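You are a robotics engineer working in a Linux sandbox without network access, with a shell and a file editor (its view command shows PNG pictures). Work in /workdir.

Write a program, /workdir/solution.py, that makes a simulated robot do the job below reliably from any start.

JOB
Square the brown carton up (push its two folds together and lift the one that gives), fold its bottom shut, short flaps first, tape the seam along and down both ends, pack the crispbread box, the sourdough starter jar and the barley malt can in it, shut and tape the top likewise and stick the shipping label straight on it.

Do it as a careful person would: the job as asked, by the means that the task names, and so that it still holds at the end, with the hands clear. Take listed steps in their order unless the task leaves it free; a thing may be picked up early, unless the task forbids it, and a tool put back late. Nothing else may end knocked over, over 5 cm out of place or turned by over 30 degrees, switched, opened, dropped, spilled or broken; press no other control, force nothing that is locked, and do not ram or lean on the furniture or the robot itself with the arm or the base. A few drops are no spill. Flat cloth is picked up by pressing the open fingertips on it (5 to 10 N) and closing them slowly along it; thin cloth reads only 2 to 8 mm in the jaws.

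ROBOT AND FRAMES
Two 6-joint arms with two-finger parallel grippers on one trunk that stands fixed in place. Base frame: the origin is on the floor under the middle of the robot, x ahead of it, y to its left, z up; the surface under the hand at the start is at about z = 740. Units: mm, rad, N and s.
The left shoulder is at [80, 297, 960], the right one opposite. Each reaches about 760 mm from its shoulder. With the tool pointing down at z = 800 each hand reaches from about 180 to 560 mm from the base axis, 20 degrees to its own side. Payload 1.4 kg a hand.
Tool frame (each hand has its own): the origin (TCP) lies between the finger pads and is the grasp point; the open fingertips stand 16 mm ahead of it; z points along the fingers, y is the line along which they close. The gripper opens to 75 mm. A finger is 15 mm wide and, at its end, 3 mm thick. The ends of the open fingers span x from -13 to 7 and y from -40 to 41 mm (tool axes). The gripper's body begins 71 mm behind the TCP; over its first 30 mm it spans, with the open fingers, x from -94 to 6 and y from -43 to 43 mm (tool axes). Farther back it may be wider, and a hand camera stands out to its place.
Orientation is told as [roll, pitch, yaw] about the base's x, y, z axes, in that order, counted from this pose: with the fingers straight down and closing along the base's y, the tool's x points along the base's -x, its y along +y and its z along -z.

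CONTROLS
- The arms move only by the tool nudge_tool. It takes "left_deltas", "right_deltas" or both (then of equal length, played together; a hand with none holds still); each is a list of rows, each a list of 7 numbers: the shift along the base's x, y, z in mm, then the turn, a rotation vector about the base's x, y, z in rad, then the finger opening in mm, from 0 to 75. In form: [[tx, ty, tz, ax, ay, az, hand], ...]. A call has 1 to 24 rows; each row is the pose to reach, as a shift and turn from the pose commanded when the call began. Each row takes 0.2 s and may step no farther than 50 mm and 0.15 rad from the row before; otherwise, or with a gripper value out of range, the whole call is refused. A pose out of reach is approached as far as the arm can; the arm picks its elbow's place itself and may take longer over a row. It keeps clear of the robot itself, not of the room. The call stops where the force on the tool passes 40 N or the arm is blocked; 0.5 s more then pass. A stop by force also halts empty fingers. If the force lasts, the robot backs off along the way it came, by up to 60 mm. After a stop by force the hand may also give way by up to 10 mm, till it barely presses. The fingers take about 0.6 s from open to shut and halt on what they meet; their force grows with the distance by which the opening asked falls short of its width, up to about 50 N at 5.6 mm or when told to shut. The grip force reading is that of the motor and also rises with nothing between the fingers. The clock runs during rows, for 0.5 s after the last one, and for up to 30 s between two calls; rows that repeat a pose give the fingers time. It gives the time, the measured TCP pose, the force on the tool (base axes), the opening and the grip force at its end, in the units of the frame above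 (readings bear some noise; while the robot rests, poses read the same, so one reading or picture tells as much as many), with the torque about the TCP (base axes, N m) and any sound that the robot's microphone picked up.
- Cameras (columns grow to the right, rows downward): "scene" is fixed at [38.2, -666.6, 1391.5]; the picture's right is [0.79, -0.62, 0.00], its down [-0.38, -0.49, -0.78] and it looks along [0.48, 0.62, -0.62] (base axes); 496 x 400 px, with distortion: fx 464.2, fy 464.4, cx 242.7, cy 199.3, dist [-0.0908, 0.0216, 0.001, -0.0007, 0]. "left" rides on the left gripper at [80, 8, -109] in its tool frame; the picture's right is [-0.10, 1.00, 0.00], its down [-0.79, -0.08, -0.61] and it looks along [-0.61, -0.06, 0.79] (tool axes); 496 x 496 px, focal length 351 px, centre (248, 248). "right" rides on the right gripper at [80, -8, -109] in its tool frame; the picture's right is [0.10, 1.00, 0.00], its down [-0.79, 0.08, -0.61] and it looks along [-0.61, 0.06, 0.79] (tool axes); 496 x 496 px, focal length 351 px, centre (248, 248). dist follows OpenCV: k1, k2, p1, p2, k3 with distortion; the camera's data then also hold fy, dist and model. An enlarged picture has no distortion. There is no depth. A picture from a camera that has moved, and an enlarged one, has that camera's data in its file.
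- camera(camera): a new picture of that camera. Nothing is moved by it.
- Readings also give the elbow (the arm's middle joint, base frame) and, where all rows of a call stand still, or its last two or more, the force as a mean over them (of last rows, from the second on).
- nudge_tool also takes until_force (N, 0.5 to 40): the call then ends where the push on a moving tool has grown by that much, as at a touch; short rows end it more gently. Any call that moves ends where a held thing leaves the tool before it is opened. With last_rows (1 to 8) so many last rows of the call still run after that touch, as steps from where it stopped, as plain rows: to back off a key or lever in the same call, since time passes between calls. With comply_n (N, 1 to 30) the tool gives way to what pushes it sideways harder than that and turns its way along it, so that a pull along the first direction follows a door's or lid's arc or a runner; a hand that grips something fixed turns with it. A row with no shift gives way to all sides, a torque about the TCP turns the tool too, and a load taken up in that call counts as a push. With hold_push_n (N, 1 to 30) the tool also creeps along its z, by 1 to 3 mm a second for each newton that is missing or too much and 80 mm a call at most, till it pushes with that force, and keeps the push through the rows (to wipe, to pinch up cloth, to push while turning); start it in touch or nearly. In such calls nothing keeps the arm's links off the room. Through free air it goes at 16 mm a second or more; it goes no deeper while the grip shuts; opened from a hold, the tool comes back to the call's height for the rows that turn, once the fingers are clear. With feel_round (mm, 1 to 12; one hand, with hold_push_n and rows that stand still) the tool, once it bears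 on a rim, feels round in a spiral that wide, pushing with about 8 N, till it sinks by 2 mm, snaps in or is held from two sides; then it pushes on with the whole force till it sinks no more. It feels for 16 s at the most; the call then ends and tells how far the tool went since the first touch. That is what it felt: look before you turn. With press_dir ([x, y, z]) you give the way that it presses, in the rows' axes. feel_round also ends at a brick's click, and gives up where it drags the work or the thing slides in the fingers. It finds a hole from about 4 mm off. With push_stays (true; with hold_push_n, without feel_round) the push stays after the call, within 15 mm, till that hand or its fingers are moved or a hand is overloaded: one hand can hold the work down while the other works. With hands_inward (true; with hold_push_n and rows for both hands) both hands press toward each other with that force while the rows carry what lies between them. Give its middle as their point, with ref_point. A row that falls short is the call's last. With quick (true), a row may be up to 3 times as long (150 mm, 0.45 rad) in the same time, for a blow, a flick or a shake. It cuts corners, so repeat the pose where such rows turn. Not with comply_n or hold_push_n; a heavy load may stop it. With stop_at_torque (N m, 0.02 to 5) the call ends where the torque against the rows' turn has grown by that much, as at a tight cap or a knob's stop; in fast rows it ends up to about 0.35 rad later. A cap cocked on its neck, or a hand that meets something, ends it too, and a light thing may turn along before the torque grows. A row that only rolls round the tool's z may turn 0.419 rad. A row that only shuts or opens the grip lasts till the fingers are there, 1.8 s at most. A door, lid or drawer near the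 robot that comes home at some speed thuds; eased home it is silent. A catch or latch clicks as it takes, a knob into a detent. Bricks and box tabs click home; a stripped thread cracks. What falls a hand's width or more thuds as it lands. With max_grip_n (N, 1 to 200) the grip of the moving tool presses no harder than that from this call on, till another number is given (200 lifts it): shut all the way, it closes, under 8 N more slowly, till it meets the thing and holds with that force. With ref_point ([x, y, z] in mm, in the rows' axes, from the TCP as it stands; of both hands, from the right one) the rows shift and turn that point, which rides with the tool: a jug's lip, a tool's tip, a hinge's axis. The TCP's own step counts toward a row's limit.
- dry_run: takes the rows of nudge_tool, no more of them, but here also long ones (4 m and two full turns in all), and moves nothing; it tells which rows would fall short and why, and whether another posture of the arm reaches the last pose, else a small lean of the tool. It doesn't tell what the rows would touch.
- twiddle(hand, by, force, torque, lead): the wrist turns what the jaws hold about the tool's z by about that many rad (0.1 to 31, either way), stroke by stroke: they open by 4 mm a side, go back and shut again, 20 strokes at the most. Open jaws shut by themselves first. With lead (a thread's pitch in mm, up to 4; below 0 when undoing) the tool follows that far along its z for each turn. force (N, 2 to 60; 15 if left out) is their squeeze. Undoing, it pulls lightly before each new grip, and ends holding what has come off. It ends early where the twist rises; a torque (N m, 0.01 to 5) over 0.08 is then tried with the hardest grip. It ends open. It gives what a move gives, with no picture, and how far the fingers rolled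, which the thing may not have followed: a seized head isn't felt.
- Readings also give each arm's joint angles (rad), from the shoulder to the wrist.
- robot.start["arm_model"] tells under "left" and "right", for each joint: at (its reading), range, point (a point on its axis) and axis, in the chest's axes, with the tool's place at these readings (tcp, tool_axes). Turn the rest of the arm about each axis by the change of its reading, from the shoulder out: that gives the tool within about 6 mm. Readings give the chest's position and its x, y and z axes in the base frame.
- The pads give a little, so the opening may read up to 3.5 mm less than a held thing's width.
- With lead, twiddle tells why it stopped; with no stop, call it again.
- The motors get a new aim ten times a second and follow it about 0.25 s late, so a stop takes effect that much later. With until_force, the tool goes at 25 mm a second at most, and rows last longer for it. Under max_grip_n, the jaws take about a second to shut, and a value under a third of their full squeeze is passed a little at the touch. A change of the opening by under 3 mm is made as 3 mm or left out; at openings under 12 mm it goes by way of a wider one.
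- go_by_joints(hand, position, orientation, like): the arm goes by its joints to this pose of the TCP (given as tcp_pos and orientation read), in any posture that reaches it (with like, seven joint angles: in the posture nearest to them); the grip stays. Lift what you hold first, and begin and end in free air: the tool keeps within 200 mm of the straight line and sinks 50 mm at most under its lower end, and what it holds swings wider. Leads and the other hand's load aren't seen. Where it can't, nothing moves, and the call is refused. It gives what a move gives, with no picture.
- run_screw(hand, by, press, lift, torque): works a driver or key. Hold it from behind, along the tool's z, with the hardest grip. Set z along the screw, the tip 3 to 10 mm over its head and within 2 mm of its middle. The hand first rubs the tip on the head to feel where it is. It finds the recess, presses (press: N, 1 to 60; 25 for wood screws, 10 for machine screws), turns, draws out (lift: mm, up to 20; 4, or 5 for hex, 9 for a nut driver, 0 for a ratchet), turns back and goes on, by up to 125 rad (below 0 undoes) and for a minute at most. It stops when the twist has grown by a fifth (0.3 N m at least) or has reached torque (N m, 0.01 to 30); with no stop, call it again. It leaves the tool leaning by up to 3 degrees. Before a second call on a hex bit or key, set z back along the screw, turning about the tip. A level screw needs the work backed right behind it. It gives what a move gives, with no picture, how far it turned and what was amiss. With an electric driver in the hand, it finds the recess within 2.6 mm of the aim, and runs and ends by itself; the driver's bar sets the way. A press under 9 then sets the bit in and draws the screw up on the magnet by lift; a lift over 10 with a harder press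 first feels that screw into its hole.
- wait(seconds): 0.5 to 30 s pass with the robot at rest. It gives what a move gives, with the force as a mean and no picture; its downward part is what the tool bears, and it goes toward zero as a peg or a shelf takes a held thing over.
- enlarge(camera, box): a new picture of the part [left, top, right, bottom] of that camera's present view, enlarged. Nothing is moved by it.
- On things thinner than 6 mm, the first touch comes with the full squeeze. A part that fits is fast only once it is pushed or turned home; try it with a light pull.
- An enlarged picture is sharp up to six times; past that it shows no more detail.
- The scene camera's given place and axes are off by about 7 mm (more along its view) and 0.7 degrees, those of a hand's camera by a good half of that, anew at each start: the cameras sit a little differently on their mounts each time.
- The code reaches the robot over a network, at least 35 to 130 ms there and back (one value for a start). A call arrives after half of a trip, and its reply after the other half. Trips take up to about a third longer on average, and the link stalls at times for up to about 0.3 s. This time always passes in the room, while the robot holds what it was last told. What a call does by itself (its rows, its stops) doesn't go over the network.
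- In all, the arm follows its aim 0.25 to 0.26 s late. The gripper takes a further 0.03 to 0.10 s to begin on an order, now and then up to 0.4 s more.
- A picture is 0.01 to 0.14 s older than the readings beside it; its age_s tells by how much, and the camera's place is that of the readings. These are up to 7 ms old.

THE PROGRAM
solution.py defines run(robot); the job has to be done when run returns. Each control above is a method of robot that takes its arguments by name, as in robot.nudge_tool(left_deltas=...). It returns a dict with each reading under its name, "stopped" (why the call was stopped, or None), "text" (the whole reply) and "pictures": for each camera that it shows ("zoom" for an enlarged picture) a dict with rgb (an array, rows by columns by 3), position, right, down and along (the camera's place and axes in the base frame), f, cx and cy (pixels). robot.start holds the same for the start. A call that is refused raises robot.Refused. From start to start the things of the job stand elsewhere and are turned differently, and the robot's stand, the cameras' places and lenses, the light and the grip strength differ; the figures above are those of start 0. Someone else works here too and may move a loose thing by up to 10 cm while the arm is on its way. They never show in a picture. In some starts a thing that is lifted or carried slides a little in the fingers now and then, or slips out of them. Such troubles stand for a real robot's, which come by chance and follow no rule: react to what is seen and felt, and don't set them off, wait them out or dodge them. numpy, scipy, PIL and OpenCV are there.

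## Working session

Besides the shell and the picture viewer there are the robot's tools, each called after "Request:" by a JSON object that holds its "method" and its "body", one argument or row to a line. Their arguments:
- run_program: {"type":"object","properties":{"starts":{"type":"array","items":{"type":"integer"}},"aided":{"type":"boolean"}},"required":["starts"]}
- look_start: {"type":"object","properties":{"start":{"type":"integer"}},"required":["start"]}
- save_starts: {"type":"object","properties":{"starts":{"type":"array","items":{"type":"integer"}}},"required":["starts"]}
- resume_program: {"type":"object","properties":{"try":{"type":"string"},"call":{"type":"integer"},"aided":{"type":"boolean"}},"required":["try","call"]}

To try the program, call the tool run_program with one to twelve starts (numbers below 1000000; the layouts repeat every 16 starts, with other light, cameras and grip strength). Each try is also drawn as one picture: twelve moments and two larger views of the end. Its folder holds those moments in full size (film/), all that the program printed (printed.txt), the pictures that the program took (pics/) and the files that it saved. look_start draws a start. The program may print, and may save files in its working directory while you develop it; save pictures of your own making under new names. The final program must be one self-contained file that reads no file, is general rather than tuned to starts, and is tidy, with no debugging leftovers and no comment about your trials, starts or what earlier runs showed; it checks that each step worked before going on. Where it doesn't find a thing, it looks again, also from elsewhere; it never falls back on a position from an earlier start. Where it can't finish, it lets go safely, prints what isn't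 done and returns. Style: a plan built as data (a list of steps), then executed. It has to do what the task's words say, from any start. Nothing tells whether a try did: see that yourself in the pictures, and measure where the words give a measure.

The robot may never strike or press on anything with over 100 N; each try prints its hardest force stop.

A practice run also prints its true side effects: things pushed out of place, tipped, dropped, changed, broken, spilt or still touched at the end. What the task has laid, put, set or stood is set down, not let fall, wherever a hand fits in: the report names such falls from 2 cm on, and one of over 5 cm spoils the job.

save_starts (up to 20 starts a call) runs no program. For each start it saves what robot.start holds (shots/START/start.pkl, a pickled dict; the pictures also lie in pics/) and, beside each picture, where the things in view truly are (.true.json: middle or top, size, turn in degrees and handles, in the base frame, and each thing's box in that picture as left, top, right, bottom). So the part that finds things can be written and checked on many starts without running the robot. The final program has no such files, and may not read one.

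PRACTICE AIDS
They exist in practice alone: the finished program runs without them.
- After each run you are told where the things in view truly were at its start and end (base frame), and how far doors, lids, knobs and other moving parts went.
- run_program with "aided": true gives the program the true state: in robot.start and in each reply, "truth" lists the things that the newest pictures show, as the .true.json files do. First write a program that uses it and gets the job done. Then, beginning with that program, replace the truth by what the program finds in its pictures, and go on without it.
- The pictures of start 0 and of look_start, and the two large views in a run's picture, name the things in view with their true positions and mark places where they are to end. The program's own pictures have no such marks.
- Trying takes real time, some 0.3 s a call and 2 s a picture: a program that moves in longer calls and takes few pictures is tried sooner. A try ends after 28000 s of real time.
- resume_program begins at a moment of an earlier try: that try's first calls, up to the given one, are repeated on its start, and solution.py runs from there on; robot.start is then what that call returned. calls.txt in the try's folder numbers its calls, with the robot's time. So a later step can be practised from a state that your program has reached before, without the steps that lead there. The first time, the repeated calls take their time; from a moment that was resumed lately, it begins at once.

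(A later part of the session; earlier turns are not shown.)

```bash
cd /workdir && tail -90 runs/127_start120/log.txt | cut -c1-260; cat src/80_tape.py | sed -n 1,110p
```

```text
[140]  l tip=[235.5 329.3 948.4] e=[-1.1 1.9 -0.4] eR=[0.2 0.2 0.1] F=[-0.8 -1.4 0.3] gap=74.9
[141]  l tip=[237.1 329.3 988.0] e=[0.4 1.9 -0.7] eR=[0.3 0.0 -0.2] F=[-2.8 -0.7 -3.5] gap=74.9
[142]  r tip=[538.9 -139.3 818.4] e=[1.0 0.8 1.5] eR=[-0.0 -0.3 -0.3] F=[8.4 2.3 -0.5] gap=59.8
[143]  r tip=[539.3 -133.1 842.7] e=[1.5 -0.4 1.9] eR=[0.2 -0.6 -0.3] F=[-9.3 -4.2 -0.8] gap=59.8
[148] see carton [457.3 34.1 746.1] yaw -51.2 fold 2 flaps [[0, 0, 0, 0], [0, 0, 0, 0]] | err [0.8 -0.9 -1.3] 0.8deg fold 2  m=0.94 moved 1
RETRIEVED ('tape gun [550.6 -221.7 769.0] yaw -89.7 | err [1.6 -0.7 0.0] yaw -90.0 tilt 0', np.True_, np.float64(0.78))
   recovered; held {} packed set()
== step 5 after call 152 clock 214.8 real 403 mis
   least room step 5 0.04 r J4
== step 6 after call 152 clock 214.8 real 403 back
RAISE at -125.0 lean -30 cam 1 ease 6 [550.6 -221.7 769.0] -90 True
[154]  r tip=[338.1 -289.8 1023.1] e=[-0.3 -0.2 2.0] eR=[-0.1 -0.5 -0.4] F=[1.7 -0.1 -1.8] gap=59.8
[157] see tape gun [550.7 -220.6 769.0] yaw -89.7 | err [1.7 0.4 0.0] yaw -90.0 tilt 0 m=0.67 moved 1
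[158]  r tip=[531.9 -84.5 762.1] e=[0.4 0.6 2.5] eR=[0.1 -0.1 -0.0] F=[-0.8 -1.5 2.1] gap=59.8
[159]  r tip=[532.9 -83.8 761.5] e=[1.3 1.3 1.8] eR=[0.2 -0.4 -0.0] F=[0.5 -0.2 2.8] gap=59.8
[160]  r tip=[529.9 -84.9 758.3] e=[-1.5 0.2 -1.4] eR=[-0.1 0.4 -0.1] F=[0.4 -0.3 1.3] gap=59.8
[161]  r tip=[529.1 -85.4 758.1] e=[-2.3 -0.2 -1.5] eR=[-0.2 0.5 -0.1] F=[-2.4 -1.2 4.2] gap=21.7
[162]  r tip=[529.5 -85.9 758.7] e=[-1.9 -0.8 -1.9] eR=[-0.3 0.5 -0.1] F=[-1.5 0.0 -0.2] gap=21.7
[163]  r tip=[536.8 -83.1 836.0] e=[5.0 2.0 1.3] eR=[0.1 -1.1 -0.3] F=[-0.1 0.4 -6.4] gap=21.7
   fits [np.float64(0.63), np.float64(0.46), np.float64(0.6), 0, np.float64(0.38), np.float64(0.63)]
[165] in right tape gun [555.1 -221.1 834.5] yaw -89.9 | err [3.1 -3.1 6.5] yaw -89.0 tilt 7 my tilt 5.9 grip at [-128.2 -18.3 1.2] change [8.4 -0.0 9.3] [-0.0 -5.6 0.0] m=0.63 doubt [4.0 1.6 1.2] gap 21.7
LAY [515.0 -164.0 769.0] -60
   fits [np.float64(0.68), 0, np.float64(0.68), 0, np.float64(0.67), np.float64(0.67)]
[168] in right tape gun [511.4 -162.4 792.4] yaw -60.3 | err [0.4 -0.4 2.4] yaw -60.0 tilt 8 my tilt 7.0 grip at [-124.6 -18.3 6.6] change [4.2 0.0 23.3] [0.0 -8.1 -0.0] m=0.68 doubt [2.5 1.5 0.8] gap 21.7
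[169]  r tip=[431.6 -58.6 785.7] e=[-1.5 0.3 2.6] eR=[0.1 0.2 -0.1] F=[0.1 -0.3 -0.8] gap=22.0
[170]  r tip=[436.8 -66.2 769.0] e=[3.1 -6.6 8.3] eR=[-2.6 -1.7 -0.3] F=[1.3 -0.1 8.5] gap=21.7
[171]  r tip=[432.3 -65.2 756.5] e=[-1.0 -5.7 -4.4] eR=[-2.3 -0.3 -0.2] F=[-0.2 0.0 2.0] gap=59.8
[172]  r tip=[432.2 -65.2 756.4] e=[-1.1 -5.7 -4.5] eR=[-2.3 -0.3 -0.2] F=[0.2 0.3 1.1] gap=59.8
[173]  r tip=[444.2 -77.3 813.4] e=[3.0 -4.7 -0.3] eR=[-1.7 -1.4 0.2] F=[-0.7 -0.2 -2.5] gap=59.8
[175] see tape gun [526.0 -169.5 769.0] yaw -63.5 | err [5.0 2.5 -8.0] yaw -60.0 tilt 8 m=0.71 moved 12
RAISE at -115.0 lean 35 cam -1 ease 7 [526.0 -169.5 769.0] -63 True
[179] see tape gun NOT FOUND; expected tape gun [526.0 -169.5 769.0] yaw -63.5 | err [5.0 2.5 -8.0] yaw -60.0 tilt 8
[179] find tape gun None
[183] see tape gun [526.7 -168.9 769.0] yaw -65.8 | err [5.7 3.1 -8.0] yaw -60.0 tilt 8 m=0.67 moved 1
[184]  r tip=[334.7 -289.4 1020.5] e=[-3.5 0.2 -0.4] eR=[-0.1 0.6 0.4] F=[3.5 0.5 2.0] gap=59.8
[186]  r tip=[467.2 -81.4 762.7] e=[-0.5 0.6 2.2] eR=[0.3 -0.0 -0.0] F=[0.0 0.9 2.2] gap=59.8
[187]  r tip=[468.6 -81.9 759.5] e=[0.9 0.1 -1.1] eR=[-0.1 0.1 0.3] F=[-7.0 -4.8 1.7] gap=59.8
[188]  r tip=[469.5 -82.0 757.3] e=[1.7 0.0 -3.4] eR=[-0.4 0.1 0.7] F=[-5.0 -3.1 0.6] gap=21.7
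[189]  r tip=[468.8 -82.7 758.0] e=[1.1 -0.6 -3.7] eR=[-0.4 0.3 0.5] F=[-4.0 -2.9 -3.3] gap=21.7
[190]  r tip=[471.7 -81.2 838.1] e=[3.7 0.7 2.5] eR=[0.1 -0.7 0.6] F=[0.0 1.2 -7.1] gap=21.3
   fits [np.float64(0.7), np.float64(0.71), 0, np.float64(0.71), 0, np.float64(0.71)]
[192] in right tape gun [533.4 -171.6 839.8] yaw -65.1 | err [2.4 1.4 7.8] yaw -65.0 tilt 16 my tilt 12.4 grip at [-119.0 -18.3 -15.9] change [1.5 0.0 11.3] [-0.0 12.2 -0.0] m=0.71 doubt [1.2 1.7 0.4] gap 21.3
LAY [658.8 -205.4 769.0] -6
   fits [0, np.float64(0.56), 0, np.float64(0.58), 0, np.float64(0.57)]
[195] in right tape gun [680.9 -201.9 809.0] yaw -6.2 | err [1.9 -0.9 -1.0] yaw -5.0 tilt 17 my tilt 15.5 grip at [-120.0 -18.3 -18.8] change [30.4 -0.0 27.6] [0.0 20.8 0.0] m=0.58 doubt [1.7 1.2 0.5] gap 21.7
[196]  r tip=[551.3 -208.6 779.9] e=[-2.1 3.2 11.0] eR=[-1.8 1.1 1.3] F=[-7.6 -1.0 22.3] gap=22.0
  [197] >> stopped in row 4 (right hand): the force on the tool passed its limit at 42 N (the readings are from after the stop); the commanded pose is now the measured one
[197]  r tip=[552.3 -204.7 785.4] e=[1.7 0.4 2.7] eR=[0.2 -0.6 -0.1] F=[-1.2 1.7 8.0] gap=21.7
TROUBLE 6 Trouble('stopped in row 4 (right hand): the force on the tool passed its limit at 42 N (the readings are from after the stop)') after_stop:507 < run:489 < run_stages:2728 < set_down:1540 < lay_gun:2120 < lay_gun:2857 < put_gun_back:2170
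[197]  true [456.5 35.0 746.6] ex[ 63 -77   0] ey[77 63  0] yaw -50.7 fold 2 
Could not back: stopped in row 4 (right hand): the force on the tool passed its limit at 42 N (the readings are from after the stop).
== recover after call 197
[198]  l tip=[237.2 323.3 949.4] e=[-0.0 0.1 -0.1] eR=[-0.0 0.0 0.0] F=[-1.4 -0.4 0.0] gap=74.9
[199]  l tip=[238.6 323.0 988.3] e=[1.5 -0.2 -1.2] eR=[0.1 0.0 0.1] F=[-3.8 -0.1 -3.1] gap=74.9
[202]  r tip=[555.6 -204.7 791.6] e=[3.3 -0.0 5.7] eR=[0.3 -1.4 -0.0] F=[2.0 1.4 -5.3] gap=22.0
[203]  r tip=[554.7 -206.6 889.8] e=[2.4 -2.0 3.9] eR=[0.4 -1.8 -0.2] F=[-0.3 0.5 -8.8] gap=22.0
[208] see carton [457.4 34.3 746.1] yaw -51.0 fold 2 flaps [[0, 0, 0, 0], [0, 0, 0, 0]] | err [0.9 -0.7 -0.5] 0.3deg fold 2  m=0.95 moved 0
   recovered; held {'right': 'tape gun'} packed set()
== step 6 after call 208 clock 295.3 real 530 back
LAY [658.8 -205.4 769.0] -6
   fits [0, 0, 0, 0, 0]
[212] in right tape gun [678.2 -201.5 889.0] yaw -6.9 | err [1.2 -4.5 61.0] yaw -4.0 tilt 24 my tilt 11.4 grip at [-120.0 -18.3 -18.8] change [0.0 0.0 0.0] [0.0 0.0 0.0] NOT FOUND gap 21.7
[213]  r tip=[583.8 -205.2 832.9] e=[30.0 6.9 60.2] eR=[3.4 -12.9 -0.3] F=[-4.9 -0.4 4.5] gap=22.0
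[215]  r tip=[584.1 -203.2 814.0] e=[30.3 8.9 63.6] eR=[3.5 -12.1 -0.1] F=[-11.3 -2.7 24.3] gap=21.7
TROUBLE 6 Trouble('the tape gun does not go down') set_down:1543 < lay_gun:2120 < lay_gun:2857 < put_gun_back:2170
[215]  true [456.5 35.0 746.6] ex[ 63 -77   0] ey[77 63  0] yaw -50.7 fold 2 
Could not back: the tape gun does not go down.
== recover after call 215
[216]  l tip=[403.5 100.9 909.9] e=[0.9 -1.8 0.3] eR=[-0.1 -0.1 -0.2] F=[-5.3 3.3 -1.3] gap=74.9
[217]  l tip=[391.9 118.9 1002.0] e=[1.2 -0.6 1.0] eR=[-0.3 -0.3 -0.2] F=[-0.1 -0.5 -3.0] gap=74.9
  [218] >> stopped in row 7 (right hand): the arm was blocked; the commanded pose is now the measured one
[221]  r tip=[585.0 -203.7 817.7] e=[0.8 -0.7 3.7] eR=[-0.2 -0.3 -0.1] F=[0.2 -1.0 0.4] gap=21.7
  [222] >> stopped in row 9 (right hand): the arm was blocked; the commanded pose is now the measured one
  [223] >> stopped in row 2 (right hand): the arm was blocked; the commanded pose is now the measured one
  [225] >> stopped in row 3 (right hand): the arm was blocked; the commanded pose is now the measured one
  [227] >> stopped in row 1 (right hand): the arm was blocked; the commanded pose is now the measured one
  [229] >> stopped in row 3 (right hand): the arm was blocked; the commanded pose is now the measured one
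[229]  r tip=[583.4 -202.4 912.3] e=[1.1 0.3 3.2] eR=[0.2 -0.6 -0.0] F=[-0.3 0.1 0.7] gap=21.7
Could not back: stopped in row 3 (right hand): the arm was blocked.
== recover after call 229
[230]  l tip=[390.5 119.3 999.5] e=[0.1 0.1 0.1] eR=[-0.0 0.0 -0.0] F=[1.3 -0.4 0.3] gap=74.9
[231]  l tip=[380.3 134.3 1055.7] e=[1.8 -1.8 -0.0] eR=[-0.2 -0.5 0.0] F=[-3.9 0.5 -4.0] gap=74.9
  [233] >> stopped in row 1 (right hand): the arm was blocked; the commanded pose is now the measured one
  [235] >> stopped in row 2 (right hand): the arm was blocked; the commanded pose is now the measured one
  [237] >> stopped in row 2 (right hand): the arm was blocked; the commanded pose is now the measured one
  [240] >> stopped in row 1 (right hand): the arm was blocked; the commanded pose is now the measured one
  [243] >> stopped in row 1 (right hand): the arm was blocked; the commanded pose is now the measured one
[243]  r tip=[583.6 -202.5 913.8] e=[1.1 0.3 3.2] eR=[0.2 -0.6 -0.0] F=[0.0 1.0 -0.3] gap=21.7
Could not back: stopped in row 1 (right hand): the arm was blocked.
== step 99 after call 243 clock 337.4 real 594 END FAILED


# ---------------------------------------------------------------- the tape gun

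def handle_grip(at, lean, camera):
    """A tool pose, in the gun's axes, that takes the handle from above, with the camera toward the nose (1) or the tail."""
    return Pose((at, HANDLE_Y, 3), tool_axes(vec(sin(lean), 0, -cos(lean)), camera * X))


GUN_GRIP = {'right': handle_grip(-115, 35, -1), 'left': Pose((-50, HANDLE_Y, 0), tool_axes(vec(sin(10), 0, cos(10)), X))}
HANDOVER = placed(vec(420, -140, 1110), turn(Y, 45) @ turn(X, 90), vec(-75, HANDLE_Y, 0))


def hand_over(bench, giver):
    """The other hand takes the gun by its handle from the opposite side."""
    arms, taker = bench.arms, OTHER[giver]
    bench.go({giver: HANDOVER * bench.held[giver].pose.inv()}, pace=25)
    bench.go({taker: Way(backed_off(HANDOVER * GUN_GRIP[taker], 70), 60)})
    gun = bench.look_in_hand(giver, HANDS)
    crowding = 68 - abs(gun.pose.inv().p[0] - GUN_GRIP[taker].p[0])
    shift = np.clip(crowding, 0, 3 if taker == 'left' else 22) * SIDE[taker] * X
    grip = arms.pose(giver) * gun.pose * GUN_GRIP[taker].shifted(shift)
    arms.run({taker: Way(backed_off(grip, 35), pace=15)}, {taker: Way(grip, pace=10, rest=1)})
    arms.settle(taker)
    arms.grip([taker], 0, GUN.width)
    taken = bench.grips(taker, GUN)
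    if taken:
        bench.hold(taker, gun, arms.pose(taker).inv() * arms.pose(giver) * gun.pose)
        bench.release(giver)
        arms.slacken(taker)
        arms.run({hand: Way(arms.aim(hand)) for hand in HANDS})
    arms.grip(bench.free, 60)
    arms.run({hand: Way(backed_off(arms.aim(hand), 70), pace=15) for hand in bench.free})
    if not taken:
        raise Trouble('the fingers have missed the tape gun')


def raise_gun(bench, grip):
    take(bench, 'right', bench.things[GUN.name], grip, 60)
    bench.lift('right', 75)
    bench.look_in_hand('right', ['right'])


def lay_gun(bench, pose):
    bench.go({'right': pose.shifted(45 * Z) * bench.held['right'].pose.inv()}, pace=25)
    bench.arms.run({'right': Way(pose.shifted(22 * Z) * bench.look_in_hand('right', ['right']).pose.inv(), pace=8)})
    set_down(bench, 'right', pose, 60)
    bench.look(bench.things[GUN.name], ['right'])


def shift_gun(bench):
    """Where the usual grip has no room, another one takes the gun to a place where it has."""
    gun, room = bench.things[GUN.name], bench.blocks([GUN.name])

    def ease(thing, grip=GUN_GRIP['right']):
        return min(20.0, grip_ease(bench, 'right', thing, grip))

    def fitness(goal):
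        hovering = goal.pose(gun.balls[:, :3]) + 40 * Z
        return min(ease(goal), *[off_block(hovering, gun.balls[:, 3], *part) + 5 for part in room])

    def best(choices, merit, count):
        return sorted(((merit(choice), choice) for choice in choices), key=lambda pair: -pair[0])[:count]

    if ease(gun) > -12:
        return
    grips = [handle_grip(*values) for values in itertools.product((-75, -100, -125), (15, 0, 30, -15, -30), (-1, 1))]
    goals = [gun.moved(lying(x, y, gun.pose.p[2], yaw)) for yaw in (0, -30, 30, -60, 60)
             for x in np.arange(bench.edge + 110, 680, 50) for y in np.arange(bench.ends[0] + 70, -150, 50)]
    pairs = itertools.product(best(grips, lambda grip: ease(gun, grip), 10), best(goals, fitness, 60))
    merit, grip, goal = max(((min(here, there, ease(goal, grip)), grip, goal) for (here, grip), (there, goal) in pairs),
                            key=lambda choice: choice[0])
    if merit > ease(gun) + 10:
        raise_gun(bench, grip)
        lay_gun(bench, goal.pose)


def pick_gun(bench):
    bench.go({'left': HOME['left']})
    shift_gun(bench)
    raise_gun(bench, GUN_GRIP['right'])


def put_gun_back(bench):
    def astray(leeway):
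        shift, angle = bench.things[GUN.name].pose.gap_to(home)
        return max(shift, 100 * angle) > leeway

    if 'left' in bench.held:
        hand_over(bench, 'left')
        bench.go({'left': HOME['left']})
    home = bench.homes[GUN.name]
    for leeway in (25, 32):
        if not bench.held and astray(leeway):
            pick_gun(bench)
        if bench.held:
            lay_gun(bench, home)
    if astray(42):
        raise Trouble('the tape gun is not back in its place')


def fetch_gun(bench):
    """The right hand picks the gun up and gives it to the left one, once the carton stands ready."""
    if 'right' in bench.held or not at_site(bench):
        put_gun_back(bench)
        bring_round(bench)
    if not bench.held:
        pick_gun(bench)
        hand_over(bench, 'right')
```

View /workdir/runs/127_start120/film.png

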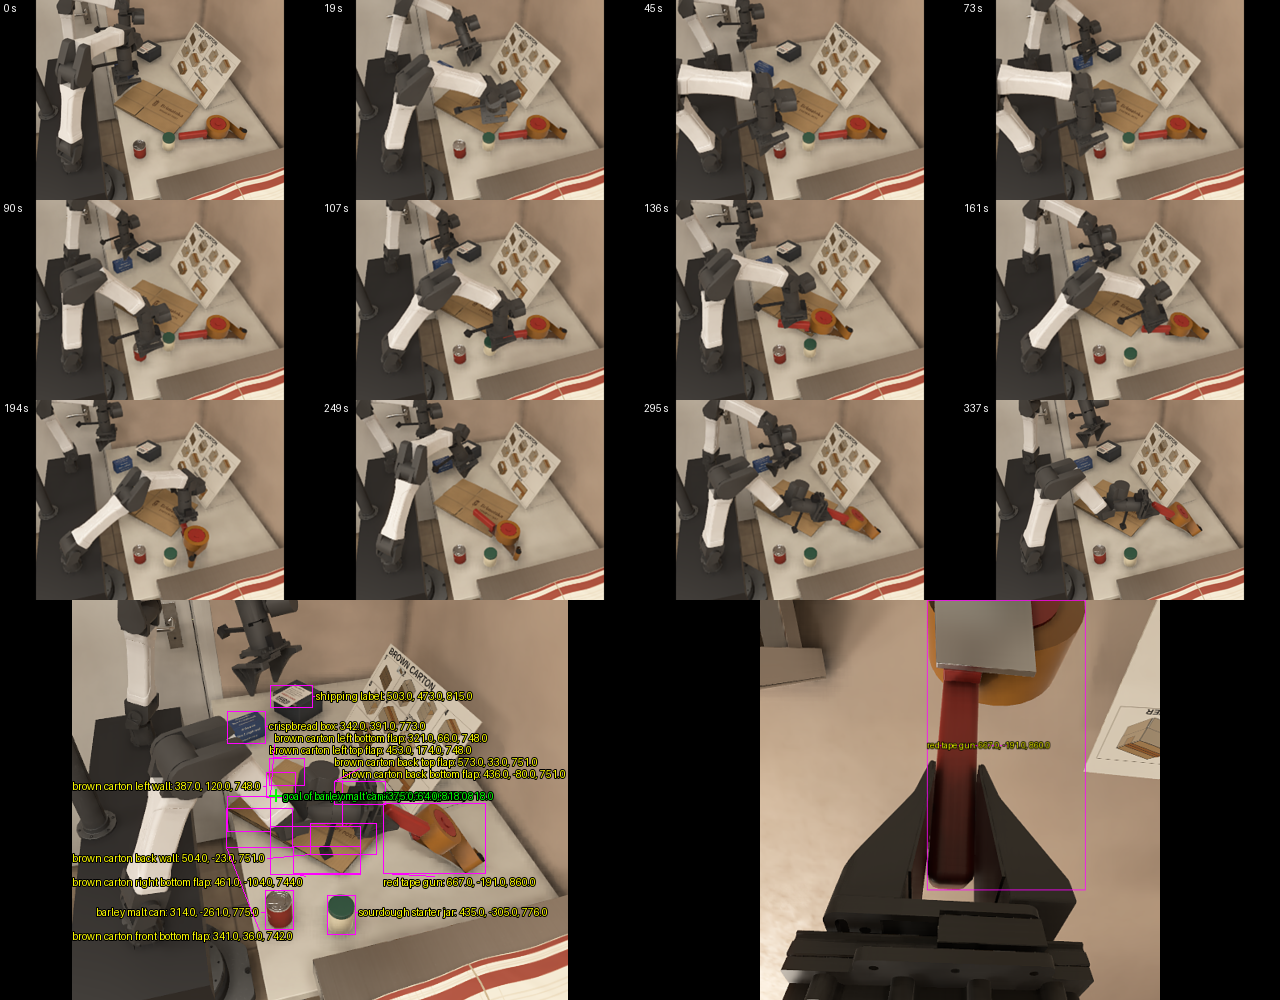

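```bash
cd /workdir && dev/build final && cp solution.py solution_128.py && rm -rf src_128 && cp -r src src_128 && python3 -m py_compile solution.py && wc solution.py && (python3 -m pyflakes solution.py 2>/dev/null | head) ; diff solution_122.py solution.py | wc -l; grep -n "open(\|imwrite\|pickle\|truth" solution.py | head
```

```text
2595 lines
  2595  15511 127961 solution.py
69
1734:def prise_open(bench):
1770:        bench.arms.run(*(approach(bench, squaring)[1:] if bench.carton.fold > HALF_OPEN else prise_open(bench)))
```

Request:
{"method": "run_program", "body": {
  "starts": [144,147,148,149,150,152,153,155,156,158]
}}

```text
start 144: the program ran to its end; ended at 1073 s after 561 calls; force stops 0; side effects: none; picture: runs/128_start144/film.png
truly, at the start (base frame, mm): crispbread box middle [314.0, 205.0, 773.0], turned -85.0 degrees; brown carton inside top [468.0, 148.0, 818.0], turned -87.0 degrees; sourdough starter jar middle [312.0, -244.0, 776.0], turned -141.0 degrees; barley malt can middle [451.0, -431.0, 775.0], turned -88.0 degrees; shipping label middle [594.0, 367.0, 815.0], turned -102.0 degrees; brown carton back bottom flap middle [431.0, -3.0, 751.0], turned to 0.0 degrees (shut 90.0, open 0.0); brown carton right bottom flap middle [436.0, -38.0, 744.0], turned to -0.0 degrees (shut 90.0, open 0.0); brown carton left bottom flap middle [426.0, 182.0, 748.0], turned to 0.0 degrees (shut 90.0, open 0.0); brown carton front bottom flap middle [423.0, 146.0, 742.0], turned to 0.0 degrees (shut 90.0, open 0.0); brown carton back wall middle [519.0, 1.0, 751.0], turned to 178.0 degrees (shut 90.0, open 0.0); brown carton right wall middle [521.0, -34.0, 744.0], turned to 2.0 degrees (shut 90.0, open 0.0); brown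 carton left wall middle [510.0, 186.0, 748.0], turned to 2.0 degrees (shut 90.0, open 0.0); brown carton left top flap middle [595.0, 190.0, 748.0], turned to 0.0 degrees (shut 90.0, open 0.0); brown carton right top flap middle [606.0, -30.0, 744.0], turned to -0.0 degrees (shut 90.0, open 0.0); brown carton front top flap middle [601.0, 155.0, 742.0], turned to 0.0 degrees (shut 90.0, open 0.0); brown carton back top flap middle [608.0, 5.0, 751.0], turned to 0.0 degrees (shut 90.0, open 0.0)
truly, at the end (base frame, mm): brown carton middle [412.0, 98.0, 792.0], turned 32.0 degrees; shipping label middle [441.0, 67.0, 845.0], turned -58.0 degrees; brown carton front top flap middle [432.0, 66.0, 843.0], turned to 90.2 degrees (shut 90.0, open 0.0); brown carton left wall middle [361.0, -25.0, 792.0], turned to 87.5 degrees (shut 90.0, open 0.0); brown carton left top flap middle [392.0, -3.0, 836.0], turned to 95.3 degrees (shut 90.0, open 0.0); brown carton right top flap middle [519.0, 73.0, 839.0], turned to 89.9 degrees (shut 90.0, open 0.0); red tape gun middle [563.0, -295.0, 769.0], turned 9.0 degrees; brown carton back top flap middle [479.0, 4.0, 843.0], turned to 90.0 degrees (shut 90.0, open 0.0); brown carton right wall middle [550.0, 95.0, 792.0], turned to 87.5 degrees (shut 90.0, open 0.0); brown carton back wall middle [499.0, -28.0, 792.0], turned to 92.5 degrees (shut 90.0, open 0.0); label feeder middle [619.0, 362.0, 777.0], turned -102.0 degrees
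truly, parts that move: brown carton back bottom flap turns from 90 (shut) to 0 (open) degrees: 0 at the start, 0 to 90.4 on the way, 90 at the end; brown carton right bottom flap turns from 90 (shut) to 0 (open) degrees: -0 at the start, -0 to 172 on the way, 89.7 at the end; brown carton left bottom flap turns from 90 (shut) to 0 (open) degrees: 0 at the start, 0 to 172 on the way, 91 at the end; brown carton front bottom flap turns from 90 (shut) to 0 (open) degrees: 0 at the start, -0.1 to 90.4 on the way, 90 at the end; brown carton back wall turns from 90 (shut) to 0 (open) degrees: 178 at the start, 48.3 to 178 on the way, 92.5 at the end; brown carton right wall turns from 90 (shut) to 0 (open) degrees: 2 at the start, 2 to 131.7 on the way, 87.5 at the end; brown carton left wall turns from 90 (shut) to 0 (open) degrees: 2 at the start, 2 to 131.7 on the way, 87.5 at the end; brown carton left top flap turns from 90 (shut) to 0 (open) degrees: 0 at the start, 0 to 172 on the way, 95.3 at the end
The carton is packed, taped and labelled.

start 147: the program ran to its end; ended at 1125 s after 586 calls; force stops 0; side effects: none; picture: runs/128_start147/film.png
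truly, at the start (base frame, mm): brown carton middle [447.0, 54.0, 742.0], turned -78.0 degrees; crispbread box middle [525.0, 353.0, 773.0], turned 63.0 degrees; brown carton inside top [404.0, 44.0, 818.0], turned -78.0 degrees; sourdough starter jar middle [387.0, -282.0, 776.0], turned -125.0 degrees; barley malt can middle [420.0, -404.0, 775.0], turned -34.0 degrees; shipping label middle [682.0, 290.0, 815.0], turned -84.0 degrees; brown carton left bottom flap middle [357.0, 70.0, 748.0], turned to 0.0 degrees (shut 90.0, open 0.0); brown carton front bottom flap middle [361.0, 35.0, 742.0], turned to 0.0 degrees (shut 90.0, open 0.0); brown carton back bottom flap middle [393.0, -112.0, 751.0], turned to 0.0 degrees (shut 90.0, open 0.0); brown carton left wall middle [440.0, 88.0, 748.0], turned to 2.0 degrees (shut 90.0, open 0.0); brown carton right bottom flap middle [404.0, -145.0, 744.0], turned to -0.0 degrees (shut 90.0, open 0.0); brown carton left top flap middle [523.0, 106.0, 748.0], turned to 0.0 degrees (shut 90.0, open 0.0); brown carton back wall middle [480.0, -93.0, 751.0], turned to 178.0 degrees (shut 90.0, open 0.0); brown carton right wall middle [487.0, -127.0, 744.0], turned to 2.0 degrees (shut 90.0, open 0.0); brown carton front top flap middle [534.0, 73.0, 742.0], turned to 0.0 degrees (shut 90.0, open 0.0); brown carton back top flap middle [566.0, -73.0, 751.0], turned to 0.0 degrees (shut 90.0, open 0.0)
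truly, at the end (base frame, mm): brown carton middle [410.0, 93.0, 792.0], turned 32.0 degrees; shipping label middle [438.0, 62.0, 845.0], turned -58.0 degrees; bakery door lever middle [188.0, 536.0, 1021.0], turned to -0.0 degrees (shut 0.0, open 40.0); brown carton front top flap middle [430.0, 61.0, 843.0], turned to 90.2 degrees (shut 90.0, open 0.0); brown carton left wall middle [358.0, -29.0, 792.0], turned to 87.5 degrees (shut 90.0, open 0.0); brown carton left top flap middle [390.0, -8.0, 836.0], turned to 95.1 degrees (shut 90.0, open 0.0); bakery door middle [-100.0, 536.0, 999.0], turned to 0.0 degrees (shut 0.0, open 100.0); brown carton right top flap middle [517.0, 67.0, 839.0], turned to 89.9 degrees (shut 90.0, open 0.0); brown carton back top flap middle [476.0, -1.0, 843.0], turned to 90.0 degrees (shut 90.0, open 0.0); brown carton right wall middle [548.0, 89.0, 792.0], turned to 87.5 degrees (shut 90.0, open 0.0); brown carton back wall middle [496.0, -34.0, 792.0], turned to 92.5 degrees (shut 90.0, open 0.0)
truly, parts that move: brown carton left bottom flap turns from 90 (shut) to 0 (open) degrees: 0 at the start, 0 to 172 on the way, 91.2 at the end; brown carton front bottom flap turns from 90 (shut) to 0 (open) degrees: 0 at the start, -0.2 to 90.5 on the way, 90 at the end; brown carton back bottom flap turns from 90 (shut) to 0 (open) degrees: 0 at the start, 0 to 90.4 on the way, 90 at the end; brown carton left wall turns from 90 (shut) to 0 (open) degrees: 2 at the start, 2 to 135 on the way, 87.5 at the end; brown carton right bottom flap turns from 90 (shut) to 0 (open) degrees: -0 at the start, -0 to 172 on the way, 89.7 at the end; brown carton left top flap turns from 90 (shut) to 0 (open) degrees: 0 at the start, 0 to 172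 on the way, 95.1 at the end; brown carton back wall turns from 90 (shut) to 0 (open) degrees: 178 at the start, 45 to 178 on the way, 92.5 at the end; brown carton right wall turns from 90 (shut) to 0 (open) degrees: 2 at the start, 2 to 135 on the way, 87.5 at the end
Could not pack the crispbread: stopped in row 15 (left hand): the held thing left the tool.
Could not fetch the tape gun for the top: stopped in row 3 (right hand): the held thing left the tool.
The carton is packed, taped and labelled.

start 148: the program ran to its end; ended at 1068 s after 590 calls; force stops 0; side effects: none; picture: runs/128_start148/film.png
truly, at the start (base frame, mm): brown carton middle [445.0, 75.0, 742.0], turned -90.0 degrees; crispbread box middle [374.0, 374.0, 773.0], turned -178.0 degrees; brown carton inside top [400.0, 75.0, 818.0], turned -90.0 degrees; sourdough starter jar middle [333.0, -216.0, 776.0], turned -179.0 degrees; barley malt can middle [304.0, -420.0, 775.0], turned 76.0 degrees; shipping label middle [520.0, 345.0, 815.0], turned -90.0 degrees; brown carton back bottom flap middle [356.0, -75.0, 751.0], turned to 0.0 degrees (shut 90.0, open 0.0); brown carton left bottom flap middle [360.0, 110.0, 748.0], turned to 0.0 degrees (shut 90.0, open 0.0); brown carton front bottom flap middle [356.0, 75.0, 742.0], turned to 0.0 degrees (shut 90.0, open 0.0); brown carton back wall middle [445.0, -75.0, 751.0], turned to 178.0 degrees (shut 90.0, open 0.0); brown carton left wall middle [445.0, 110.0, 748.0], turned to 2.0 degrees (shut 90.0, open 0.0); brown carton right wall middle [445.0, -110.0, 744.0], turned to 2.0 degrees (shut 90.0, open 0.0); brown carton left top flap middle [530.0, 110.0, 748.0], turned to 0.0 degrees (shut 90.0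, open 0.0); brown carton back top flap middle [534.0, -75.0, 751.0], turned to 0.0 degrees (shut 90.0, open 0.0); brown carton front top flap middle [534.0, 75.0, 742.0], turned to 0.0 degrees (shut 90.0, open 0.0); brown carton right top flap middle [530.0, -110.0, 744.0], turned to -0.0 degrees (shut 90.0, open 0.0)
truly, at the end (base frame, mm): brown carton middle [409.0, 99.0, 792.0], turned 32.0 degrees; shipping label middle [435.0, 61.0, 845.0], turned -58.0 degrees; bakery door lever middle [138.0, 586.0, 1021.0], turned to -0.0 degrees (shut 0.0, open 40.0); brown carton front top flap middle [430.0, 66.0, 843.0], turned to 90.2 degrees (shut 90.0, open 0.0); brown carton left wall middle [358.0, -24.0, 792.0], turned to 87.5 degrees (shut 90.0, open 0.0); label feeder middle [546.0, 345.0, 777.0], turned -90.0 degrees; brown carton left top flap middle [390.0, -3.0, 836.0], turned to 94.5 degrees (shut 90.0, open 0.0); brown carton right top flap middle [516.0, 73.0, 839.0], turned to 89.9 degrees (shut 90.0, open 0.0); red tape gun middle [573.0, -337.0, 769.0], turned 9.0 degrees; brown carton back top flap middle [476.0, 4.0, 843.0], turned to 90.0 degrees (shut 90.0, open 0.0); brown carton right wall middle [548.0, 95.0, 792.0], turned to 87.5 degrees (shut 90.0, open 0.0); brown carton back wall middle [497.0, -28.0, 792.0], turned to 92.5 degrees (shut 90.0, open 0.0)
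truly, parts that move: brown carton back bottom flap turns from 90 (shut) to 0 (open) degrees: 0 at the start, -0.4 to 90.4 on the way, 90 at the end; brown carton left bottom flap turns from 90 (shut) to 0 (open) degrees: 0 at the start, 0 to 172 on the way, 90.6 at the end; brown carton front bottom flap turns from 90 (shut) to 0 (open) degrees: 0 at the start, -0.5 to 90.4 on the way, 90 at the end; brown carton back wall turns from 90 (shut) to 0 (open) degrees: 178 at the start, 45 to 178 on the way, 92.5 at the end; brown carton left wall turns from 90 (shut) to 0 (open) degrees: 2 at the start, 2 to 135 on the way, 87.5 at the end; brown carton right wall turns from 90 (shut) to 0 (open) degrees: 2 at the start, 2 to 135 on the way, 87.5 at the end; brown carton left top flap turns from 90 (shut) to 0 (open) degrees: 0 at the start, 0 to 172 on the way, 94.5 at the end; brown carton back top flap turns from 90 (shut) to 0 (open) degrees: 0 at the start, -1.5 to 90.4 on the way, 90 at the end
Could not put the tape gun back after the top: stopped in row 24 (right hand): the held thing left the tool.
The carton is packed, taped and labelled.

start 149: the program ran to its end; ended at 1066 s after 578 calls; force stops 0; side effects: none; picture: runs/128_start149/film.png
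truly, at the start (base frame, mm): brown carton middle [413.0, 90.0, 742.0], turned -86.0 degrees; crispbread box middle [372.0, 318.0, 773.0], turned 81.0 degrees; brown carton inside top [368.0, 87.0, 818.0], turned -86.0 degrees; sourdough starter jar middle [368.0, -205.0, 776.0], turned 147.0 degrees; barley malt can middle [381.0, -303.0, 775.0], turned 63.0 degrees; shipping label middle [495.0, 415.0, 815.0], turned -67.0 degrees; brown carton back bottom flap middle [336.0, -66.0, 751.0], turned to 0.0 degrees (shut 90.0, open 0.0); brown carton right bottom flap middle [343.0, -101.0, 744.0], turned to -0.0 degrees (shut 90.0, open 0.0); brown carton back wall middle [425.0, -59.0, 751.0], turned to 178.0 degrees (shut 90.0, open 0.0); brown carton front bottom flap middle [324.0, 83.0, 742.0], turned to 0.0 degrees (shut 90.0, open 0.0); brown carton right wall middle [427.0, -94.0, 744.0], turned to 2.0 degrees (shut 90.0, open 0.0); brown carton left bottom flap middle [326.0, 119.0, 748.0], turned to 0.0 degrees (shut 90.0, open 0.0); brown carton left wall middle [410.0, 125.0, 748.0], turned to 2.0 degrees (shut 90.0, open 0.0); brown carton back top flap middle [513.0, -52.0, 751.0], turned to 0.0 degrees (shut 90.0, open 0.0); brown carton right top flap middle [512.0, -88.0, 744.0], turned to -0.0 degrees (shut 90.0, open 0.0); brown carton left top flap middle [495.0, 132.0, 748.0], turned to 0.0 degrees (shut 90.0, open 0.0)
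truly, at the end (base frame, mm): brown carton middle [412.0, 95.0, 792.0], turned 33.0 degrees; shipping label middle [434.0, 61.0, 845.0], turned -58.0 degrees; bakery door lever middle [138.0, 636.0, 1021.0], turned to -0.0 degrees (shut 0.0, open 40.0); brown carton front top flap middle [432.0, 63.0, 843.0], turned to 90.2 degrees (shut 90.0, open 0.0); label feeder middle [519.0, 425.0, 777.0], turned -67.0 degrees; brown carton left wall middle [362.0, -28.0, 792.0], turned to 87.5 degrees (shut 90.0, open 0.0); brown carton left top flap middle [393.0, -6.0, 835.0], turned to 95.8 degrees (shut 90.0, open 0.0); brown carton right top flap middle [519.0, 70.0, 839.0], turned to 89.9 degrees (shut 90.0, open 0.0); brown carton back top flap middle [479.0, 1.0, 843.0], turned to 90.0 degrees (shut 90.0, open 0.0); brown carton right wall middle [550.0, 92.0, 792.0], turned to 87.5 degrees (shut 90.0, open 0.0); brown carton back wall middle [500.0, -31.0, 792.0], turned to 92.5 degrees (shut 90.0, open 0.0)
truly, parts that move: brown carton back bottom flap turns from 90 (shut) to 0 (open) degrees: 0 at the start, 0 to 90.5 on the way, 90 at the end; brown carton right bottom flap turns from 90 (shut) to 0 (open) degrees: -0 at the start, -0 to 172 on the way, 89.7 at the end; brown carton back wall turns from 90 (shut) to 0 (open) degrees: 178 at the start, 45 to 178 on the way, 92.5 at the end; brown carton front bottom flap turns from 90 (shut) to 0 (open) degrees: 0 at the start, -0.4 to 90.5 on the way, 90 at the end; brown carton right wall turns from 90 (shut) to 0 (open) degrees: 2 at the start, 2 to 135 on the way, 87.5 at the end; brown carton left bottom flap turns from 90 (shut) to 0 (open) degrees: 0 at the start, 0 to 172 on the way, 92.4 at the end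; brown carton left wall turns from 90 (shut) to 0 (open) degrees: 2 at the start, 2 to 135 on the way, 87.5 at the end; brown carton back top flap turns from 90 (shut) to 0 (open) degrees: 0 at the start, -0.8 to 90.3 on the way, 90 at the end
The carton is packed, taped and labelled.

start 150: the program ran to its end; ended at 188 s after 113 calls; force stops 0; side effects: none; picture: runs/128_start150/film.png
truly, at the start (base frame, mm): brown carton middle [466.0, -57.0, 742.0], turned -73.0 degrees; crispbread box middle [521.0, 134.0, 773.0], turned 13.0 degrees; brown carton inside top [423.0, -70.0, 818.0], turned -73.0 degrees; sourdough starter jar middle [394.0, -393.0, 776.0], turned -170.0 degrees; barley malt can middle [493.0, -347.0, 775.0], turned -90.0 degrees; shipping label middle [527.0, 293.0, 815.0], turned -90.0 degrees; brown carton back bottom flap middle [426.0, -226.0, 751.0], turned to 0.0 degrees (shut 90.0, open 0.0); brown carton left bottom flap middle [374.0, -49.0, 748.0], turned to 0.0 degrees (shut 90.0, open 0.0); brown carton front bottom flap middle [381.0, -83.0, 742.0], turned to 0.0 degrees (shut 90.0, open 0.0); brown carton back wall middle [511.0, -200.0, 751.0], turned to 178.0 degrees (shut 90.0, open 0.0); brown carton left wall middle [455.0, -23.0, 748.0], turned to 2.0 degrees (shut 90.0, open 0.0); brown carton back top flap middle [595.0, -173.0, 751.0], turned to 0.0 degrees (shut 90.0, open 0.0); brown carton left top flap middle [536.0, 2.0, 748.0], turned to 0.0 degrees (shut 90.0, open 0.0); brown carton front top flap middle [551.0, -30.0, 742.0], turned to 0.0 degrees (shut 90.0, open 0.0); label feeder middle [553.0, 293.0, 777.0], turned -90.0 degrees; bakery door lever middle [239.0, 486.0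, 1021.0], turned to -0.0 degrees (shut 0.0, open 40.0)
truly, at the end (base frame, mm): brown carton middle [466.0, -57.0, 742.0], turned -73.0 degrees; crispbread box middle [521.0, 134.0, 773.0], turned 13.0 degrees; brown carton inside top [423.0, -70.0, 818.0], turned -73.0 degrees; sourdough starter jar middle [394.0, -393.0, 776.0], turned -170.0 degrees; barley malt can middle [493.0, -347.0, 775.0], turned -90.0 degrees; shipping label middle [527.0, 293.0, 815.0], turned -90.0 degrees; bakery door lever middle [239.0, 486.0, 1021.0], turned to -0.0 degrees (shut 0.0, open 40.0); brown carton back bottom flap middle [426.0, -226.0, 751.0], turned to 0.0 degrees (shut 90.0, open 0.0); brown carton right bottom flap middle [440.0, -259.0, 744.0], turned to -0.0 degrees (shut 90.0, open 0.0); bakery door middle [-50.0, 486.0, 999.0], turned to 0.0 degrees (shut 0.0, open 100.0); brown carton front bottom flap middle [381.0, -83.0, 742.0], turned to 0.0 degrees (shut 90.0, open 0.0); label feeder middle [553.0, 293.0, 777.0], turned -90.0 degrees; brown carton back wall middle [511.0, -200.0, 751.0], turned to 178.0 degrees (shut 90.0, open 0.0); brown carton left bottom flap middle [374.0, -49.0, 748.0], turned to 0.0 degrees (shut 90.0, open 0.0); brown carton left wall middle [455.0, -23.0, 748.0], turned to 2.0 degrees (shut 90.0, open 0.0); brown carton right top flap middle [602.0, -208.0, 744.0], turned to -0.0 degrees (shut 90.0, open 0.0)
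truly, parts that move: brown carton back bottom flap turns from 90 (shut) to 0 (open) degrees: 0 at the start, 0 to 0 on the way, 0 at the end; brown carton left bottom flap turns from 90 (shut) to 0 (open) degrees: 0 at the start, 0 to 0 on the way, 0 at the end; brown carton front bottom flap turns from 90 (shut) to 0 (open) degrees: 0 at the start, 0 to 0 on the way, 0 at the end; brown carton back wall turns from 90 (shut) to 0 (open) degrees: 178 at the start, 178 to 178 on the way, 178 at the end; brown carton left wall turns from 90 (shut) to 0 (open) degrees: 2 at the start, 2 to 2 on the way, 2 at the end; brown carton back top flap turns from 90 (shut) to 0 (open) degrees: 0 at the start, 0 to 0 on the way, 0 at the end; brown carton left top flap turns from 90 (shut) to 0 (open) degrees: 0 at the start, 0 to 0 on the way, 0 at the end; brown carton front top flap turns from 90 (shut) to 0 (open) degrees: 0 at the start, 0 to 0 on the way, 0 at the end
Could not find the things: the flat carton is not to be seen.
Could not find the things: the flat carton is not to be seen.
Could not find the things: the flat carton is not to be seen.
Could not find the things: the flat carton is not to be seen.
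Not done: find the things; clear a place for the carton; lay the carton ready; square the carton up; stand the carton bottom up; fold the short bottom flaps; fold the long bottom flaps; fetch the tape gun for the bottom; tape the bottom; put the tape gun back after the bottom; check the tape on the bottom; stand the carton upright; pack the jar; push the jar into the corner; pack the can; pack the crispbread; fold the top flaps; fetch the tape gun for the top; tape the top; put the tape gun back after the top; check the tape on the top; lay the label on the carton; press the label down; clear the hands

start 152: the program ran to its end; ended at 1094 s after 608 calls; force stops 0; side effects: none; picture: runs/128_start152/film.png
truly, at the start (base frame, mm): brown carton middle [409.0, 92.0, 742.0], turned -50.0 degrees; crispbread box middle [342.0, 339.0, 773.0], turned -52.0 degrees; brown carton inside top [375.0, 63.0, 818.0], turned -50.0 degrees; sourdough starter jar middle [450.0, -228.0, 776.0], turned -179.0 degrees; barley malt can middle [320.0, -235.0, 775.0], turned -104.0 degrees; shipping label middle [503.0, 473.0, 815.0], turned -58.0 degrees; brown carton front bottom flap middle [341.0, 35.0, 742.0], turned to 0.0 degrees (shut 90.0, open 0.0); brown carton left bottom flap middle [321.0, 65.0, 748.0], turned to 0.0 degrees (shut 90.0, open 0.0); brown carton back bottom flap middle [436.0, -80.0, 751.0], turned to 0.0 degrees (shut 90.0, open 0.0); brown carton left wall middle [387.0, 119.0, 748.0], turned to 2.0 degrees (shut 90.0, open 0.0); brown carton left top flap middle [452.0, 173.0, 748.0], turned to 0.0 degrees (shut 90.0, open 0.0); brown carton back wall middle [505.0, -24.0, 751.0], turned to 178.0 degrees (shut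 90.0, open 0.0); brown carton front top flap middle [477.0, 148.0, 742.0], turned to 0.0 degrees (shut 90.0, open 0.0); brown carton back top flap middle [573.0, 33.0, 751.0], turned to 0.0 degrees (shut 90.0, open 0.0); label feeder middle [525.0, 487.0, 777.0], turned -58.0 degrees
truly, at the end (base frame, mm): brown carton middle [413.0, 97.0, 792.0], turned 31.0 degrees; shipping label middle [439.0, 65.0, 845.0], turned -58.0 degrees; brown carton front top flap middle [433.0, 65.0, 843.0], turned to 90.2 degrees (shut 90.0, open 0.0); brown carton left wall middle [361.0, -25.0, 792.0], turned to 87.5 degrees (shut 90.0, open 0.0); bakery door lever middle [138.0, 686.0, 1021.0], turned to -0.0 degrees (shut 0.0, open 40.0); brown carton left top flap middle [392.0, -4.0, 836.0], turned to 94.4 degrees (shut 90.0, open 0.0); label feeder middle [525.0, 487.0, 777.0], turned -58.0 degrees; brown carton right top flap middle [519.0, 71.0, 839.0], turned to 89.9 degrees (shut 90.0, open 0.0); brown carton back top flap middle [479.0, 2.0, 843.0], turned to 90.1 degrees (shut 90.0, open 0.0); brown carton right wall middle [551.0, 92.0, 792.0], turned to 87.5 degrees (shut 90.0, open 0.0); brown carton back wall middle [499.0, -30.0, 792.0], turned to 92.5 degrees (shut 90.0, open 0.0)
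truly, parts that move: brown carton front bottom flap turns from 90 (shut) to 0 (open) degrees: 0 at the start, -0.1 to 90.5 on the way, 90 at the end; brown carton left bottom flap turns from 90 (shut) to 0 (open) degrees: 0 at the start, 0 to 172 on the way, 91.7 at the end; brown carton back bottom flap turns from 90 (shut) to 0 (open) degrees: 0 at the start, 0 to 90.5 on the way, 90 at the end; brown carton left wall turns from 90 (shut) to 0 (open) degrees: 2 at the start, 2 to 131.9 on the way, 87.5 at the end; brown carton left top flap turns from 90 (shut) to 0 (open) degrees: 0 at the start, 0 to 172 on the way, 94.4 at the end; brown carton back wall turns from 90 (shut) to 0 (open) degrees: 178 at the start, 48.1 to 178 on the way, 92.5 at the end; brown carton front top flap turns from 90 (shut) to 0 (open) degrees: 0 at the start, -3.3 to 90.4 on the way, 90.2 at the end; brown carton back top flap turns from 90 (shut) to 0 (open) degrees: 0 at the start, 0 to 90.3 on the way, 90.1 at the end
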